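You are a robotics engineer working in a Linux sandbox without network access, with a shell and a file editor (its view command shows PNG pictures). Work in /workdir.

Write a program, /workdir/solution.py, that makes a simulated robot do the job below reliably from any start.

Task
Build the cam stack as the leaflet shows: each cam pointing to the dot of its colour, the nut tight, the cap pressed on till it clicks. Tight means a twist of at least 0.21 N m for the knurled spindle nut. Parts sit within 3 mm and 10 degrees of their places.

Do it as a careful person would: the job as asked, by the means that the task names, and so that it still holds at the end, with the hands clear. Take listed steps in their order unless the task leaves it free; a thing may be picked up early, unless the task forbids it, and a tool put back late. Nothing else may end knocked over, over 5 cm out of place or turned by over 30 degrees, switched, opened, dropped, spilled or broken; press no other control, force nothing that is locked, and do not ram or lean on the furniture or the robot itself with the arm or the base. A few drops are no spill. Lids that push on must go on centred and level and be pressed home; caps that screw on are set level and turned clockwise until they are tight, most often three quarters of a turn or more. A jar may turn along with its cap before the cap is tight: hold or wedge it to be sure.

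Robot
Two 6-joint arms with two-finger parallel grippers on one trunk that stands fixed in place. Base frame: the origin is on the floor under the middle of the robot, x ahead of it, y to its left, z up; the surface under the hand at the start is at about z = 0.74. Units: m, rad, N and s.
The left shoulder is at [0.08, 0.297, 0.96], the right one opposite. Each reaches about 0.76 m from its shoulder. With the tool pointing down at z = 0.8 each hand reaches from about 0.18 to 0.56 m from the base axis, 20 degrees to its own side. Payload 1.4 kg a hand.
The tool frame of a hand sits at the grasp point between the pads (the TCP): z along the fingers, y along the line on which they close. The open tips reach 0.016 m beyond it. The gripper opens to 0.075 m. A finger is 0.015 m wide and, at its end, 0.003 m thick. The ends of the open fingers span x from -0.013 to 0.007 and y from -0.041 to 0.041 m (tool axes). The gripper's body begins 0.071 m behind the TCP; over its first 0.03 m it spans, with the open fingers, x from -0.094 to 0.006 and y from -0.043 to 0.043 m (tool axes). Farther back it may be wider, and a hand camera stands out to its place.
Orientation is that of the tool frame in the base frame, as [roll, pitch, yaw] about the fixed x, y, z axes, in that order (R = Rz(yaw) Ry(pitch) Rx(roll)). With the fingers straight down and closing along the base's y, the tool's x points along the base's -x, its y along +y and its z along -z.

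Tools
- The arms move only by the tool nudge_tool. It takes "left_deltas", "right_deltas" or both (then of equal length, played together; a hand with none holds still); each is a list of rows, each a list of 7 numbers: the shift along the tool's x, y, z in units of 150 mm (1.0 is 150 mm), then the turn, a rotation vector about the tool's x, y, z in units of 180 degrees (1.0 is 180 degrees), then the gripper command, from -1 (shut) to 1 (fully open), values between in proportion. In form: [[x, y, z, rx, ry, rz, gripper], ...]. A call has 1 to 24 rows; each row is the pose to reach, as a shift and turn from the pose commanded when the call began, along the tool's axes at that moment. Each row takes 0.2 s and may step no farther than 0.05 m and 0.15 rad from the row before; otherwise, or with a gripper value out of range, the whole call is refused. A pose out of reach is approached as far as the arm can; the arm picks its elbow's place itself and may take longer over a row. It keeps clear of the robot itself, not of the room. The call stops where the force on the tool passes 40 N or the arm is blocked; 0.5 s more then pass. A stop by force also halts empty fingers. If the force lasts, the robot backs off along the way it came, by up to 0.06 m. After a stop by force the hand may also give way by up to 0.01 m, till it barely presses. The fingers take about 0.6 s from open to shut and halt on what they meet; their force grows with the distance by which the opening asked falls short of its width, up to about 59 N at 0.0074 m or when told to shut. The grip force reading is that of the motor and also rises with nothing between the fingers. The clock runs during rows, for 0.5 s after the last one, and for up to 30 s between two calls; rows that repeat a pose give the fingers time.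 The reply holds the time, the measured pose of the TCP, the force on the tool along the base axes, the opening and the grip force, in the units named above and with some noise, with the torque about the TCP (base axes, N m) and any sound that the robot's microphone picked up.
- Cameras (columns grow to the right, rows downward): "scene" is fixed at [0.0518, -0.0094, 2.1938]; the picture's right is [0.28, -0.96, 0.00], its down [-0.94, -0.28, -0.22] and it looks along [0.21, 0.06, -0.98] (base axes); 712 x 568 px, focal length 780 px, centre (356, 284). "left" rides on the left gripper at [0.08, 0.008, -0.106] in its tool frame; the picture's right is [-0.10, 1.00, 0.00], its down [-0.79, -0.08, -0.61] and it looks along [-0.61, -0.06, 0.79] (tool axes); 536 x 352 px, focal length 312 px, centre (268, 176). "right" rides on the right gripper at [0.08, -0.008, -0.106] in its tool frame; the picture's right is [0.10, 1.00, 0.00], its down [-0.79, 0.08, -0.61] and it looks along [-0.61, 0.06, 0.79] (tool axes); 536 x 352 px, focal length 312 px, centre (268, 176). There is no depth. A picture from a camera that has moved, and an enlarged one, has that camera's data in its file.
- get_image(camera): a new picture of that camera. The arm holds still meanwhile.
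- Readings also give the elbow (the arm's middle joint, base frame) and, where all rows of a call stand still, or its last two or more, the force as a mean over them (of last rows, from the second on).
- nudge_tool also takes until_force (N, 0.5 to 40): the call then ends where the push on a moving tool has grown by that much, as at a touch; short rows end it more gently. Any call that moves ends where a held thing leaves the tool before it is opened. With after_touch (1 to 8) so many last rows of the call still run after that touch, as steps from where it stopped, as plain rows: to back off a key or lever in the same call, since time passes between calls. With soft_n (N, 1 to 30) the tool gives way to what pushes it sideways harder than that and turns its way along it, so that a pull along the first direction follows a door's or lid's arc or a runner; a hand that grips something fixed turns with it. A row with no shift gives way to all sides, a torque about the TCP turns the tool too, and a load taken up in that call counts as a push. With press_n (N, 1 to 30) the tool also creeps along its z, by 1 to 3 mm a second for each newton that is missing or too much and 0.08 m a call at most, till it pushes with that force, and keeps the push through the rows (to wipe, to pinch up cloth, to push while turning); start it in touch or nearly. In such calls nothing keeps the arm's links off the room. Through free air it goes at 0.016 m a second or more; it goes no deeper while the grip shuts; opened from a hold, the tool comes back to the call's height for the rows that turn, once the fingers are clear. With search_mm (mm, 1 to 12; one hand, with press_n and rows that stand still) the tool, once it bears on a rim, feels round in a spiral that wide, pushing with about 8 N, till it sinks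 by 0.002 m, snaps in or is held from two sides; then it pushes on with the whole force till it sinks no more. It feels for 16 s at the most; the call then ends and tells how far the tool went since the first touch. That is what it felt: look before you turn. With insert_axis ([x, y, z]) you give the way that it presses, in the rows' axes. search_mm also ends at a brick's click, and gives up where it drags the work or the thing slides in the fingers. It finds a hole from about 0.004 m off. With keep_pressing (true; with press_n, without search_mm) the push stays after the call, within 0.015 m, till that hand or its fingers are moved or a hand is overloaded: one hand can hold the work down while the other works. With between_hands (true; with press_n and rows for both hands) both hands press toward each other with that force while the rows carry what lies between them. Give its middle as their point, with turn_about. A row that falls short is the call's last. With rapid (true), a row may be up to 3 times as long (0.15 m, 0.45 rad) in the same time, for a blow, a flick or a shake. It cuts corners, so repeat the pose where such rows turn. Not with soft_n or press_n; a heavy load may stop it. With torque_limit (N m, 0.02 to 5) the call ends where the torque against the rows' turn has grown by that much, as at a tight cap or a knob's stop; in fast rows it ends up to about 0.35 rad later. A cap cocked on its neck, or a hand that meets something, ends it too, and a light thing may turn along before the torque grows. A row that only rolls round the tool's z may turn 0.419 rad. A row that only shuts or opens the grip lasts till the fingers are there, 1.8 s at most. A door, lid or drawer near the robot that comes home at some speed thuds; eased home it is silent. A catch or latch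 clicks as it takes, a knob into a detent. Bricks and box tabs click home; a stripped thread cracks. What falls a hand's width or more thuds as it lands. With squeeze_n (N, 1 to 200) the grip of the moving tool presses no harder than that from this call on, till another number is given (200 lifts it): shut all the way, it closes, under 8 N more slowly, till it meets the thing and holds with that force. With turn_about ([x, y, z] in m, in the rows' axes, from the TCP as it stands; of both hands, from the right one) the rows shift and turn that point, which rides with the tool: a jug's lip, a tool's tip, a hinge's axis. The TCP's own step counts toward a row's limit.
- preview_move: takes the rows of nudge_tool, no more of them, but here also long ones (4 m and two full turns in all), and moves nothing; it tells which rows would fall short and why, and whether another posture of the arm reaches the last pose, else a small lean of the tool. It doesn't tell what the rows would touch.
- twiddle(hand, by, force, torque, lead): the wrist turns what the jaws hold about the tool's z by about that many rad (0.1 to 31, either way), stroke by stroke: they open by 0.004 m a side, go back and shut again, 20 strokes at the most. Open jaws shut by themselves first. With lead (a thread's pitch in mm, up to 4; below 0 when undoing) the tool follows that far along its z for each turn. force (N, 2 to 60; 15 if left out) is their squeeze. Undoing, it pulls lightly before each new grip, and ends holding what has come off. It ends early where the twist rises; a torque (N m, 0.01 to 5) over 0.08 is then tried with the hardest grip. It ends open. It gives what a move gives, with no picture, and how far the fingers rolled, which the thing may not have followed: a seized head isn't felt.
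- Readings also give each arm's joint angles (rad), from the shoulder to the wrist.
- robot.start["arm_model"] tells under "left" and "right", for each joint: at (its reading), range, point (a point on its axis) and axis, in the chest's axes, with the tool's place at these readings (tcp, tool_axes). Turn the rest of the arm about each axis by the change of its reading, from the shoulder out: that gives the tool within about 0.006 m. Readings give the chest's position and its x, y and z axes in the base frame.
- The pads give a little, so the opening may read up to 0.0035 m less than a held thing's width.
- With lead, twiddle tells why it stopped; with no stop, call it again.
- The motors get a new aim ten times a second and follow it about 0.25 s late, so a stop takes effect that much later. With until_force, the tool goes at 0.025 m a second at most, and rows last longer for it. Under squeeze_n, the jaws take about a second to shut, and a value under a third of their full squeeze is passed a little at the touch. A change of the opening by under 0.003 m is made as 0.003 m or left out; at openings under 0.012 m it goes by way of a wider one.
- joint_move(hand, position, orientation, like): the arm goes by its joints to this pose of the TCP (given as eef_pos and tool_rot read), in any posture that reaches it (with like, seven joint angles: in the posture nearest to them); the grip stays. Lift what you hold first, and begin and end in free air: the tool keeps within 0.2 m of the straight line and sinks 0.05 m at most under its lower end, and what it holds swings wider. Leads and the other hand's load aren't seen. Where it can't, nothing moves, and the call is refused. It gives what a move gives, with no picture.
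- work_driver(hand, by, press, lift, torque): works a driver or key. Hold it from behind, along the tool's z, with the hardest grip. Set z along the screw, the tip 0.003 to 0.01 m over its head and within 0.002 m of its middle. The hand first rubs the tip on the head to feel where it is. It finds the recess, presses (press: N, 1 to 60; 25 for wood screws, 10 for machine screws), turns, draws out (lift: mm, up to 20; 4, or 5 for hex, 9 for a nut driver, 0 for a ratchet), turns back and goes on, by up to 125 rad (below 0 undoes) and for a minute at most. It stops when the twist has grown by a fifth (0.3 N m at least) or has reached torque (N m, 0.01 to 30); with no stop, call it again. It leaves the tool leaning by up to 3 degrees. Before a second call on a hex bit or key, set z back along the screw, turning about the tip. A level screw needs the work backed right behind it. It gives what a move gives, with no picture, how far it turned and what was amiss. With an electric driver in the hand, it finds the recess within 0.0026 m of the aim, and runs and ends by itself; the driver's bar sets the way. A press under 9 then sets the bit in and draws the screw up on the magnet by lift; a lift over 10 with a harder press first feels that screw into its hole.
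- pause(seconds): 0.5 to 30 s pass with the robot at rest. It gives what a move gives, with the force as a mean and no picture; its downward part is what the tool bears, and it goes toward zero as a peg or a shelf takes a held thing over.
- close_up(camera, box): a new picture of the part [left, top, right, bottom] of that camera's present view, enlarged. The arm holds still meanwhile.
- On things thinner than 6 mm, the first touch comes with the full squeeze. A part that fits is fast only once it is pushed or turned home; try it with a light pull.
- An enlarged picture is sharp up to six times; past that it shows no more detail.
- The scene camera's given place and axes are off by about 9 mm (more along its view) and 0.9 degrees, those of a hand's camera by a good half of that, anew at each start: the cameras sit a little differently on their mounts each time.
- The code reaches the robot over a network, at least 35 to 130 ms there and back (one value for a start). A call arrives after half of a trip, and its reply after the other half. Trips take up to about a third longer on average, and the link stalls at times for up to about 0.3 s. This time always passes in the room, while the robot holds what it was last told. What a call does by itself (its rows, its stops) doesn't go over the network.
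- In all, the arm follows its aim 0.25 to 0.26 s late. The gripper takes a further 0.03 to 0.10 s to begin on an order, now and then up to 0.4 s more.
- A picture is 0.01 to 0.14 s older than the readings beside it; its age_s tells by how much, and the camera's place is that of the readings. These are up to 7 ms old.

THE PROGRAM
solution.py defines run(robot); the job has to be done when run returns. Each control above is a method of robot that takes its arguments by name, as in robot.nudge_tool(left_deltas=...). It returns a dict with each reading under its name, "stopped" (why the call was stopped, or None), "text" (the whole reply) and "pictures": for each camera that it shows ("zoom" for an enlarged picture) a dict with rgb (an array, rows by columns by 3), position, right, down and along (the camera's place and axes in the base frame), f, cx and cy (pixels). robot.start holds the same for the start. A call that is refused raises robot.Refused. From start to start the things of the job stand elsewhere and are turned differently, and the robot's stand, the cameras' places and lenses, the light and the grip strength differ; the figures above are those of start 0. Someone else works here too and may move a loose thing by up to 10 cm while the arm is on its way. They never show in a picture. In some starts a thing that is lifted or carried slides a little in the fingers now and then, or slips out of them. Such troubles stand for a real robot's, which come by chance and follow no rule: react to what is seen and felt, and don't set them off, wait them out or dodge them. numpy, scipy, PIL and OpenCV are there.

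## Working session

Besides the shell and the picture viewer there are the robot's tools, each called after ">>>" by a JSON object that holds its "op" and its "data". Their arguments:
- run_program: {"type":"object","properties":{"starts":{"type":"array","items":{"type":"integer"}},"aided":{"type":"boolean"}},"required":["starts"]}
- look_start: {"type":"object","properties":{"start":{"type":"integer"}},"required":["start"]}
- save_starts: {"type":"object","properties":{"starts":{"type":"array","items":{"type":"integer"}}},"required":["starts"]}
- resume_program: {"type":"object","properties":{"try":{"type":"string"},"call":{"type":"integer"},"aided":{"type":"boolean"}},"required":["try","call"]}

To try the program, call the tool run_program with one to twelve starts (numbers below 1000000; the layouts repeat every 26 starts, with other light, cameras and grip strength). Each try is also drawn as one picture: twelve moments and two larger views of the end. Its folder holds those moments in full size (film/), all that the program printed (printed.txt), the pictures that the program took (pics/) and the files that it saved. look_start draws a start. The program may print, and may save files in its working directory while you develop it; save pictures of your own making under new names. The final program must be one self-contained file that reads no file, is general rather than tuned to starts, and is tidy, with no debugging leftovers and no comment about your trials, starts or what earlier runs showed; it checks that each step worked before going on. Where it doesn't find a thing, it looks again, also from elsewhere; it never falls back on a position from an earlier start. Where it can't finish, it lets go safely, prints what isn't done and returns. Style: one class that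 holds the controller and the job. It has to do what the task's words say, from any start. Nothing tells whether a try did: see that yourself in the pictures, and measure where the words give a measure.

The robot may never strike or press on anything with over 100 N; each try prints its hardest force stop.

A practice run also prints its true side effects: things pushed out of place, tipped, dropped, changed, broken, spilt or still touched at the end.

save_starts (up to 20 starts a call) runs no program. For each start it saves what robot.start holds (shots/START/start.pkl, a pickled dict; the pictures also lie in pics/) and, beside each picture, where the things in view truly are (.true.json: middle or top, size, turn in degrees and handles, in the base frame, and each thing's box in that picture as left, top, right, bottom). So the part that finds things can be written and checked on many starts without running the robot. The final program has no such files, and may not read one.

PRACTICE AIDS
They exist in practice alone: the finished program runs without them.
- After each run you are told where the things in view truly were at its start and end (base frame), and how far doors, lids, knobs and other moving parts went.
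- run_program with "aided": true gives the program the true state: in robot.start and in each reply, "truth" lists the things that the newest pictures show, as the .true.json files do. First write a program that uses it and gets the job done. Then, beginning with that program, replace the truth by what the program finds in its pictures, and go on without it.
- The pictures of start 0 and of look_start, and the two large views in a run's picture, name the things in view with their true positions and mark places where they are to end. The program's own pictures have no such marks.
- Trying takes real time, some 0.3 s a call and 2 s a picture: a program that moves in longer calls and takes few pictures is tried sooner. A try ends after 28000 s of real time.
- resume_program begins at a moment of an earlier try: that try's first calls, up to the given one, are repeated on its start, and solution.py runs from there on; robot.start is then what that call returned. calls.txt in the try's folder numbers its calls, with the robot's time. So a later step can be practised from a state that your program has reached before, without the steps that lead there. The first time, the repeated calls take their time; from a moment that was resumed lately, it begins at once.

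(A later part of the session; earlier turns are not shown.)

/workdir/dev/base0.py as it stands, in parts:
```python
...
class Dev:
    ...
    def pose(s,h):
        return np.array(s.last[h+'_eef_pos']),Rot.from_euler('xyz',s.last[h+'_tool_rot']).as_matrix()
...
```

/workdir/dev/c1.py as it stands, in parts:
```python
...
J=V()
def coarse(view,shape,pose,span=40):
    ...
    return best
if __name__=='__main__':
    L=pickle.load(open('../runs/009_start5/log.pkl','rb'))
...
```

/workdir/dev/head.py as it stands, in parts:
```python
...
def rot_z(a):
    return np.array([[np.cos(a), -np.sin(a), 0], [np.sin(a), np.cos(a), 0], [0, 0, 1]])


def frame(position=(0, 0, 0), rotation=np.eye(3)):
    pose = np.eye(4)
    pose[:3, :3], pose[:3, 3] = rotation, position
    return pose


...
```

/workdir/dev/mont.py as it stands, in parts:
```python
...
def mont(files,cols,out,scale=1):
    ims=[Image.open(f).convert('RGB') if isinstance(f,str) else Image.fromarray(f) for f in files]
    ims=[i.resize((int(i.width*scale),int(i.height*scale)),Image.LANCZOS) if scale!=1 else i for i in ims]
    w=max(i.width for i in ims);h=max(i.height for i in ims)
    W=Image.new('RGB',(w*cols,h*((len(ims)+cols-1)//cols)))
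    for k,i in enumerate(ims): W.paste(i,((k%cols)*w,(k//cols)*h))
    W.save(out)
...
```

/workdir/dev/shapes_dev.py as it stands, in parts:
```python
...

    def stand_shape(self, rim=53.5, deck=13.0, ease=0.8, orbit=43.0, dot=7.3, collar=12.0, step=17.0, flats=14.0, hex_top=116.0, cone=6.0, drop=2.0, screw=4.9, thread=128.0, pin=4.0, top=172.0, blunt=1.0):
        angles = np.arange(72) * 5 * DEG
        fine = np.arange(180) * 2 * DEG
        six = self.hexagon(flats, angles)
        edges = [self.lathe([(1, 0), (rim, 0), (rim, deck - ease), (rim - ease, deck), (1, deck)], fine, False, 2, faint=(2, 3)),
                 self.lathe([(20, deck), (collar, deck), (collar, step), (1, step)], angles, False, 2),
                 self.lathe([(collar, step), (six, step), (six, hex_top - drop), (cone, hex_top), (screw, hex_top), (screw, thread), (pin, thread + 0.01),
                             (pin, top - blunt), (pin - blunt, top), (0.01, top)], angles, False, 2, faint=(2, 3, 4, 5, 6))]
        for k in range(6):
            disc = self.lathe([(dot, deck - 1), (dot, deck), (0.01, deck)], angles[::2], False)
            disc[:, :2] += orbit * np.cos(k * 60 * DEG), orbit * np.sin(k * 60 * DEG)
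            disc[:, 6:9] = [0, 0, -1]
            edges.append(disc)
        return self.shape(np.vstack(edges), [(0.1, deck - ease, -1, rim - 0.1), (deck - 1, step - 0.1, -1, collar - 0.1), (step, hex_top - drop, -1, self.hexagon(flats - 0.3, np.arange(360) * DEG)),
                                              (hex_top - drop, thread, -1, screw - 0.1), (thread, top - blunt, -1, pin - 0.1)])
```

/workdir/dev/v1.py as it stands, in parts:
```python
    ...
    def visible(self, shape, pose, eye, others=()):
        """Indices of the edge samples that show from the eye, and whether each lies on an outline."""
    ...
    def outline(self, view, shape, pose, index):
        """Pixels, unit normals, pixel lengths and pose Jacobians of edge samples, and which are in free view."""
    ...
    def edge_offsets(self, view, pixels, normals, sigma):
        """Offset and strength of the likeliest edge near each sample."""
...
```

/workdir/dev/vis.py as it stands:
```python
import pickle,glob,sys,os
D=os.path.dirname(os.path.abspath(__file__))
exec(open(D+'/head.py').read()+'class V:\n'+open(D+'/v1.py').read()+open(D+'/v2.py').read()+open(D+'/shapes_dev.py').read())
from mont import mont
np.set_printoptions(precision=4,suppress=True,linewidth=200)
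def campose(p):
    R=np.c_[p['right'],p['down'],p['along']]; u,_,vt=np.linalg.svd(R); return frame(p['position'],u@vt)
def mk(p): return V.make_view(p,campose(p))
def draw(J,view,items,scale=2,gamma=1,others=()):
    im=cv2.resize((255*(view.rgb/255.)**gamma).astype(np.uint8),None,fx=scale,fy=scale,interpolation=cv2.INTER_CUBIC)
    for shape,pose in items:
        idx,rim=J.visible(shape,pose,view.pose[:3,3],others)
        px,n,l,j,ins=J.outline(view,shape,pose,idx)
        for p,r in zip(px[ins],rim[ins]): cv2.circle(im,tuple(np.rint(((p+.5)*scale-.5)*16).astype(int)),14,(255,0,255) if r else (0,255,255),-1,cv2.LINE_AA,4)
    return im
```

View /tmp/a.png

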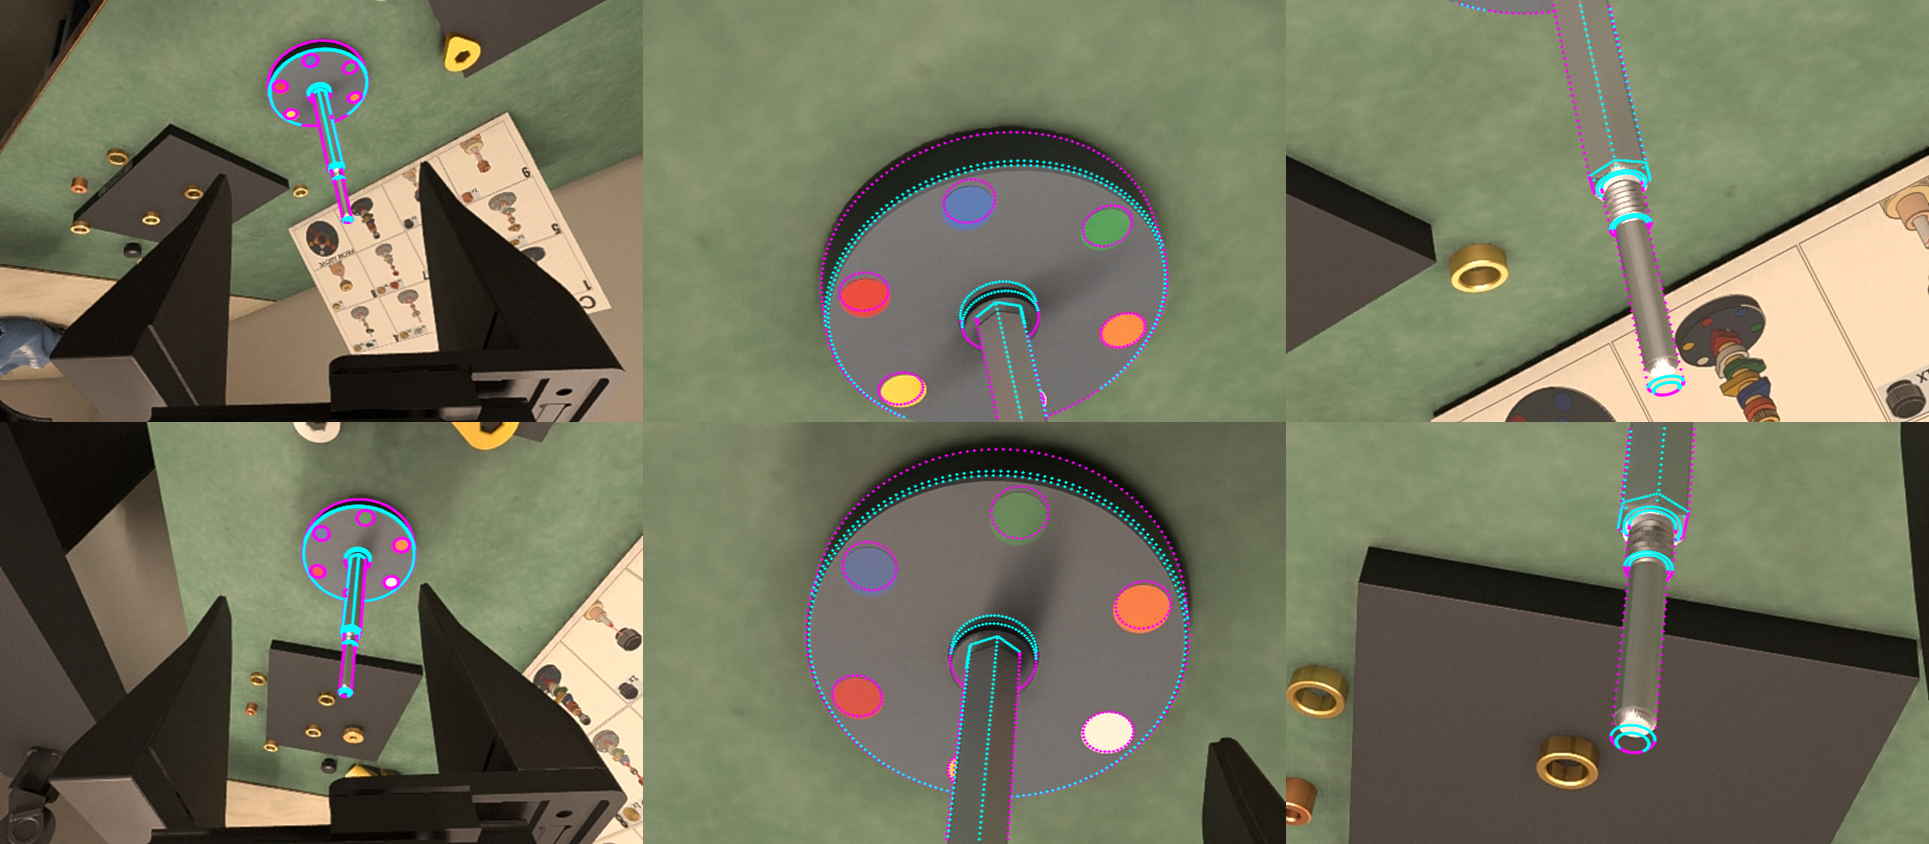

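```bash
cd /workdir/dev; cat > c2.py <<'E'
from c1 import *
import inspect
def calibrate(maker,par,free,obs,sigmas=(4,3,2,1.5,1.2,1.2)):
    """obs: list of [views,pose,others]"""
    for sg in sigmas:
        sh=maker(**par); D=[]
        for k in free:
            for e in (.01,-.01):
                s2=maker(**{**par,k:par[k]+e})
                if len(s2.points)==len(sh.points): break
            D.append((s2.points-sh.points)/e)
        D=np.array(D); H=np.eye(len(free))*2.; g=np.zeros(len(free)); sc=[]
        for o in obs:
            f=J.fit(o[0],sh,o[1],(sg,sg),others=o[2] if len(o)>2 else ()); o[1]=P=f.pose; sc.append(f.score)
            A=[];b=[];w=[]
            for v in o[0]:
                idx,rim=J.visible(sh,P,v.pose[:3,3],o[2] if len(o)>2 else ()); px,n,l,jac,ins=J.outline(v,sh,P,idx)
                if ins.sum()<5: continue
                off,st=J.edge_offsets(v,px[ins],n[ins],sg)
                js=np.einsum('kni,ni->nk',D[:,idx[ins]]@P[:3,:3].T,jac[ins,:3])
                A.append(np.c_[jac[ins],js]); b.append(off); w.append((np.minimum(l,5)*np.where(rim,1,.6*sh.trust[idx]))[ins]*st/(1+(off/(.6*sg))**2)**2)
            if not A: continue
            A=np.vstack(A);b=np.concatenate(b);w=np.concatenate(w)
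            M=(A.T*w)@A; r=A.T@(w*b); Mi=np.linalg.inv(M[:6,:6]+np.eye(6)*1e-2)
            H+=M[6:,6:]-M[6:,:6]@Mi@M[:6,6:]; g+=r[6:]-M[6:,:6]@Mi@r[:6]
        dx=np.linalg.solve(H,g)
        for k,x in zip(free,dx): par[k]+=x
        print(sg,round(np.mean(sc),3),{k:round(float(par[k]),2) for k in free})
    return par
def defaults(f): return {k:p.default for k,p in inspect.signature(f).parameters.items()}
if __name__=='__main__':
    obs=[]; sh=J.stand_shape(); allobs={}
    for s in (5,9,13):
        L=pickle.load(open(f'../runs/009_start{s}/log.pkl','rb'))
        t=L[0][1]; S=frame([*t['centre'][:2],.74],rot_z(t['yaw']*DEG))
        pics=[x for x in L if x[0]=='pic' and not (x[3] and 'f' in x[3][4:])]; out=[]
        for i in range(len(pics)//3):
            tt=[x for x in pics[3*i][5] if 'stand' in x['name']]
            if tt: S=frame([*tt[0]['centre'][:2],.74],rot_z(tt[0]['yaw']*DEG))
            vs=[mk(p[4]) for p in pics[3*i:3*i+3]]
            sc,P=coarse(vs[0],sh,S,45); f=J.fit(vs[:1],sh,P,(4,3,2,1.5)); f2=J.fit(vs,sh,f.pose,(5,3,2,1.5,1.2))
            out.append((i,f2.pose,f2.score,S))
        print(s,[round(o[2],2) for o in out],[ (o[0],o[3][:2,3]) for a,o in zip(out,out[1:]) if np.abs(a[3]-o[3]).max()>.002]); allobs[s]=out
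    pickle.dump(allobs,open('standfits.pkl','wb'))
E
python3 c2.py
cat > c3.py <<'E'
from c2 import *
A=pickle.load(open('standfits.pkl','rb')); obs=[]
for s in (5,9,13):
    L=pickle.load(open(f'../runs/009_start{s}/log.pkl','rb')); pics=[x for x in L if x[0]=='pic' and not (x[3] and 'f' in x[3][4:])]
    for i,P,sc,S in A[s][::5]:
        if sc>.45: obs.append([[mk(p[4]) for p in pics[3*i+1:3*i+3]],P])
    del L,pics
par=defaults(J.stand_shape); par['ease']=1.2; par['deck']=14
calibrate(J.stand_shape,par,[k for k in par if k not in ('rim',)],obs,(5,4,3,2,2,1.5,1.5,1.2,1.2))
sh=J.stand_shape(**par); ims=[]
for o in obs[::12]: ims+=[draw(J,v,[(sh,o[1])],1.7) for v in o[0]]
mont(ims[:6],2,'/tmp/a.png')
E
python3 c3.py | tail -3
```

```text
5 [np.float64(0.57), np.float64(0.67), np.float64(0.64), np.float64(0.61), np.float64(0.6), np.float64(0.59), np.float64(0.6), np.float64(0.64), np.float64(0.64), np.float64(0.6), np.float64(0.67), np.float64(0.64), np.float64(0.63), np.float64(0.62), np.float64(0.59), np.float64(0.62), np.float64(0.67), np.float64(0.59), np.float64(0.59), np.float64(0.59), np.float64(0.59), np.float64(0.61), np.float64(0.59), np.float64(0.6), np.float64(0.62), np.float64(0.61), np.float64(0.62), np.float64(0.63), np.float64(0.64), np.float64(0.64), np.float64(0.64), np.float64(0.64), np.float64(0.64), np.float64(0.64), np.float64(0.64), np.float64(0.61), np.float64(0.64), np.float64(0.63), np.float64(0.56), np.float64(0.59), np.float64(0.61), np.float64(0.63), np.float64(0.64), np.float64(0.63), np.float64(0.59), np.float64(0.6), np.float64(0.64), np.float64(0.68), np.float64(0.59), np.float64(0.66), np.float64(0.66), np.float64(0.6), np.float64(0.58), np.float64(0.61), np.float64(0.65), np.float64(0.64), np.float64(0.65), np.float64(0.64), np.float64(0.62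), np.float64(0.6), np.float64(0.65), np.float64(0.64), np.float64(0.63), np.float64(0.63), np.float64(0.63), np.float64(0.6), np.float64(0.62), np.float64(0.61), np.float64(0.61), np.float64(0.62), np.float64(0.62), np.float64(0.62), np.float64(0.6), np.float64(0.62)] []
9 [np.float64(0.62), np.float64(0.64), np.float64(0.61), np.float64(0.62), np.float64(0.62), np.float64(0.61), np.float64(0.61), np.float64(0.59), np.float64(0.58), np.float64(0.66), np.float64(0.52), np.float64(0.63), np.float64(0.62), np.float64(0.62), np.float64(0.62), np.float64(0.63), np.float64(0.64), np.float64(0.63), np.float64(0.62), np.float64(0.62), np.float64(0.63), np.float64(0.58), np.float64(0.66), np.float64(0.61), np.float64(0.59), np.float64(0.62), np.float64(0.62), np.float64(0.62), np.float64(0.62), np.float64(0.6), np.float64(0.61), np.float64(0.6), np.float64(0.62), np.float64(0.61), np.float64(0.61), np.float64(0.64), np.float64(0.6), np.float64(0.64), np.float64(0.62), np.float64(0.58), np.float64(0.6), np.float64(0.62), np.float64(0.62), np.float64(0.62), np.float64(0.67), np.float64(0.57), np.float64(0.61), np.float64(0.65), np.float64(0.63), np.float64(0.64), np.float64(0.64), np.float64(0.6), np.float64(0.61), np.float64(0.66), np.float64(0.65), np.float64(0.64), np.float64(0.65), np.float64(0.65), np.float64(0.63), np.float64(0.61), np.float64(0.63), np.float64(0.64), np.float64(0.65), np.float64(0.66), np.float64(0.64), np.float64(0.67), np.float64(0.67), np.float64(0.66), np.float64(0.62), np.float64(0.62), np.float64(0.62), np.float64(0.62), np.float64(0.61), np.float64(0.64)] []
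13 [np.float64(0.64), np.float64(0.66), np.float64(0.64), np.float64(0.61), np.float64(0.58), np.float64(0.56), np.float64(0.61), np.float64(0.75), np.float64(0.69), np.float64(0.7), np.float64(0.54), np.float64(0.54), np.float64(0.55), np.float64(0.55), np.float64(0.59), np.float64(0.59), np.float64(0.75), np.float64(0.64), np.float64(0.64), np.float64(0.63), np.float64(0.64), np.float64(0.74), np.float64(0.65), np.float64(0.75), np.float64(0.71), np.float64(0.71), np.float64(0.71), np.float64(0.71), np.float64(0.59), np.float64(0.72), np.float64(0.74), np.float64(0.75), np.float64(0.76), np.float64(0.73), np.float64(0.74), np.float64(0.68), np.float64(0.64), np.float64(0.67), np.float64(0.63), np.float64(0.67), np.float64(0.55), np.float64(0.58), np.float64(0.57), np.float64(0.55), np.float64(0.59), np.float64(0.65), np.float64(0.61), np.float64(0.73), np.float64(0.73), np.float64(0.74), np.float64(0.73), np.float64(0.67), np.float64(0.6), np.float64(0.7), np.float64(0.63), np.float64(0.64), np.float64(0.64), np.float64(0.64), np.float64(0.6), np.float64(0.65), np.float64(0.64), np.float64(0.7), np.float64(0.7), np.float64(0.7), np.float64(0.68), np.float64(0.69), np.float64(0.71), np.float64(0.67), np.float64(0.68), np.float64(0.68), np.float64(0.67), np.float64(0.69), np.float64(0.62), np.float64(0.68)] [(1, array([0.438, 0.051]))]
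1.5 0.75 {'deck': 15.03, 'ease': 1.13, 'orbit': 42.6, 'dot': 7.51, 'collar': 11.52, 'step': 19.72, 'flats': 13.92, 'hex_top': 116.95, 'cone': 6.15, 'drop': 2.12, 'screw': 4.89, 'thread': 128.21, 'pin': 3.97, 'top': 172.84, 'blunt': 1.24}
1.2 0.751 {'deck': 15.02, 'ease': 1.15, 'orbit': 42.6, 'dot': 7.51, 'collar': 11.5, 'step': 19.64, 'flats': 13.92, 'hex_top': 116.93, 'cone': 6.15, 'drop': 2.13, 'screw': 4.89, 'thread': 128.15, 'pin': 3.96, 'top': 172.81, 'blunt': 1.25}
1.2 0.751 {'deck': 15.02, 'ease': 1.16, 'orbit': 42.59, 'dot': 7.51, 'collar': 11.48, 'step': 19.59, 'flats': 13.92, 'hex_top': 116.93, 'cone': 6.14, 'drop': 2.15, 'screw': 4.89, 'thread': 128.09, 'pin': 3.96, 'top': 172.8, 'blunt': 1.26}
```

View /tmp/a.png

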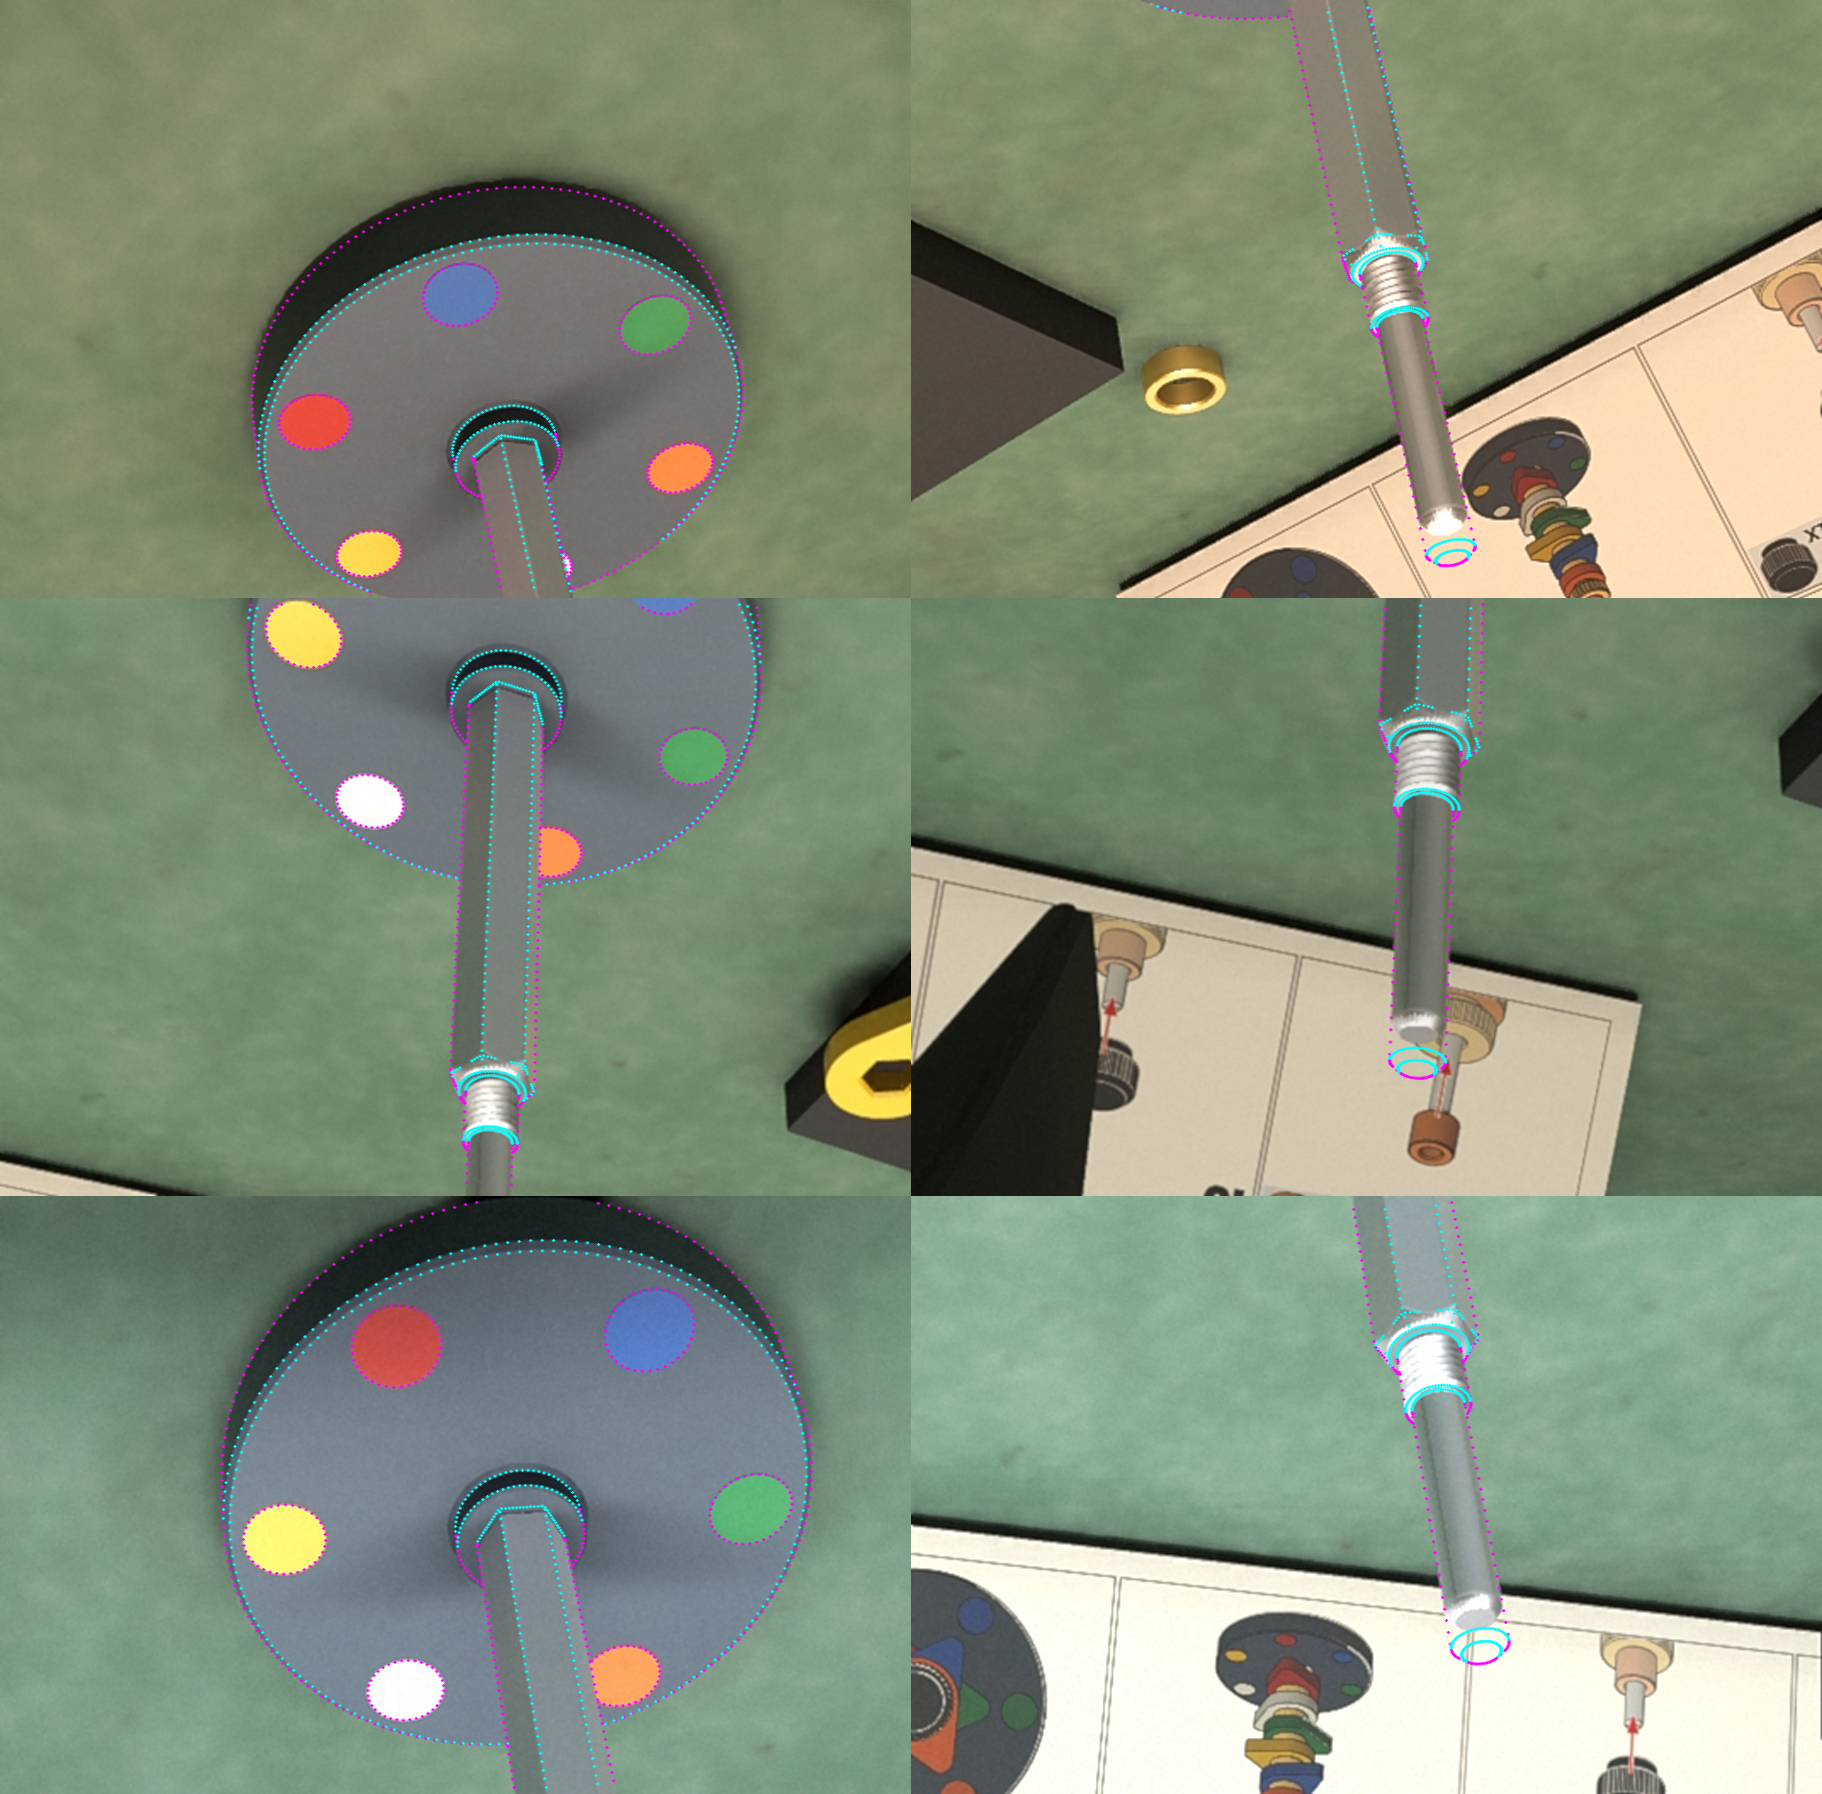

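```bash
cd /workdir/dev; python3 - <<'E'
s=open('shapes_dev.py').read()
s=s.replace("rim=53.5, deck=13.0, ease=0.8, orbit=43.0, dot=7.3, collar=12.0, step=17.0, flats=14.0, hex_top=116.0, cone=6.0, drop=2.0, screw=4.9, thread=128.0, pin=4.0, top=172.0, blunt=1.0","rim=53.5, deck=18.0, ease=1.2, orbit=42.6, dot=7.5, collar=11.5, step=22.8, flats=13.92, hex_top=120.0, cone=6.1, drop=2.1, screw=4.9, thread=131.0, pin=3.96, top=171.7, blunt=1.2, sole=1.0, fillet=1.0")
s=s.replace("[(1, 0), (rim, 0), (rim, deck - ease)","[(1, sole), (rim, sole), (rim, deck - ease)").replace("[(20, deck), (collar, deck), (collar, step), (1, step)], angles, False, 2)","[(20, deck + fillet), (collar, deck + fillet), (collar, step), (1, step)], angles, False, 2)")
open('shapes_dev.py','w').write(s)
s=open('c3.py').read()
s=s.replace("; par['ease']=1.2; par['deck']=14","").replace("obs.append([[mk(p[4]) for p in pics[3*i+1:3*i+3]],P])","obs.append([[mk(p[4]) for p in pics[3*i+1:3*i+3]],P@frame([0,0,-.005])])").replace("('rim',)","('rim','deck')").replace("(5,4,3,2,2,1.5,1.5,1.2,1.2)","(8,6,5,4,3,2,2,1.5,1.5,1.2,1.2)").replace("1.7)","1.2)").replace("ims[:6],2","ims[:6],3")
open('c3.py','w').write(s)
E
python3 c3.py | tail -2
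```

```text
1.2 0.77 {'ease': 0.06, 'orbit': 43.41, 'dot': 7.65, 'collar': 12.18, 'step': 23.38, 'flats': 14.19, 'hex_top': 122.01, 'cone': 6.23, 'drop': 2.13, 'screw': 5.01, 'thread': 132.59, 'pin': 4.04, 'top': 173.35, 'blunt': 1.33, 'sole': -1.54, 'fillet': 1.03}
1.2 0.77 {'ease': 0.06, 'orbit': 43.41, 'dot': 7.65, 'collar': 12.18, 'step': 23.38, 'flats': 14.19, 'hex_top': 122.03, 'cone': 6.23, 'drop': 2.14, 'screw': 5.01, 'thread': 132.6, 'pin': 4.04, 'top': 173.36, 'blunt': 1.33, 'sole': -1.55, 'fillet': 1.03}
```

View /tmp/a.png

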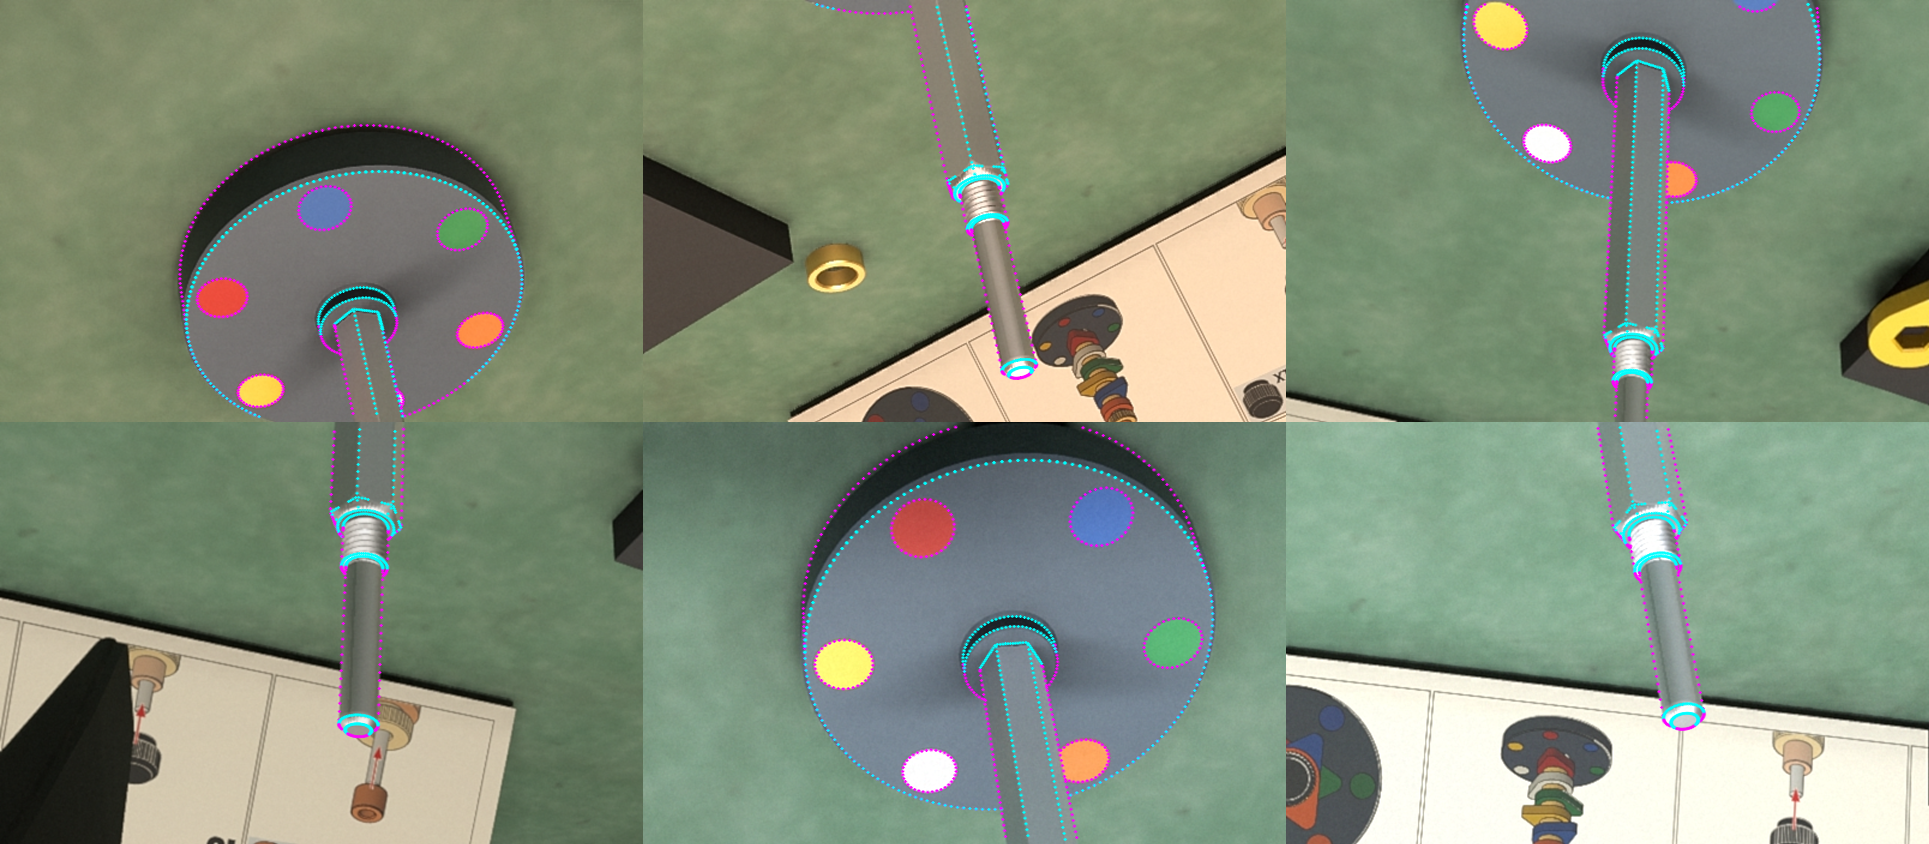

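```bash
cd /workdir; ls dev; wc -l dev/*.py; ls runs
```

```text
a4.py
base0.py
c1.py
c2.py
c3.py
e1.py
e2.py
e3.py
e4.py
e5.py
head.py
kin0.py
mont.py
shapes_dev.py
standfits.pkl
top.py
v1.py
v2.py
vis.py
    9 dev/a4.py
   80 dev/base0.py
   26 dev/c1.py
   44 dev/c2.py
   12 dev/c3.py
   24 dev/e1.py
   19 dev/e2.py
   18 dev/e3.py
   21 dev/e4.py
   25 dev/e5.py
   78 dev/head.py
   19 dev/kin0.py
   11 dev/mont.py
   39 dev/shapes_dev.py
   17 dev/top.py
  178 dev/v1.py
   31 dev/v2.py
   15 dev/vis.py
  666 total
003_start18
004_start13
005_start18
006_start0
006_start18
006_start22
006_start37
007_start22
007_start44
008_start6
008_start7
009_start13
009_start5
009_start9
```

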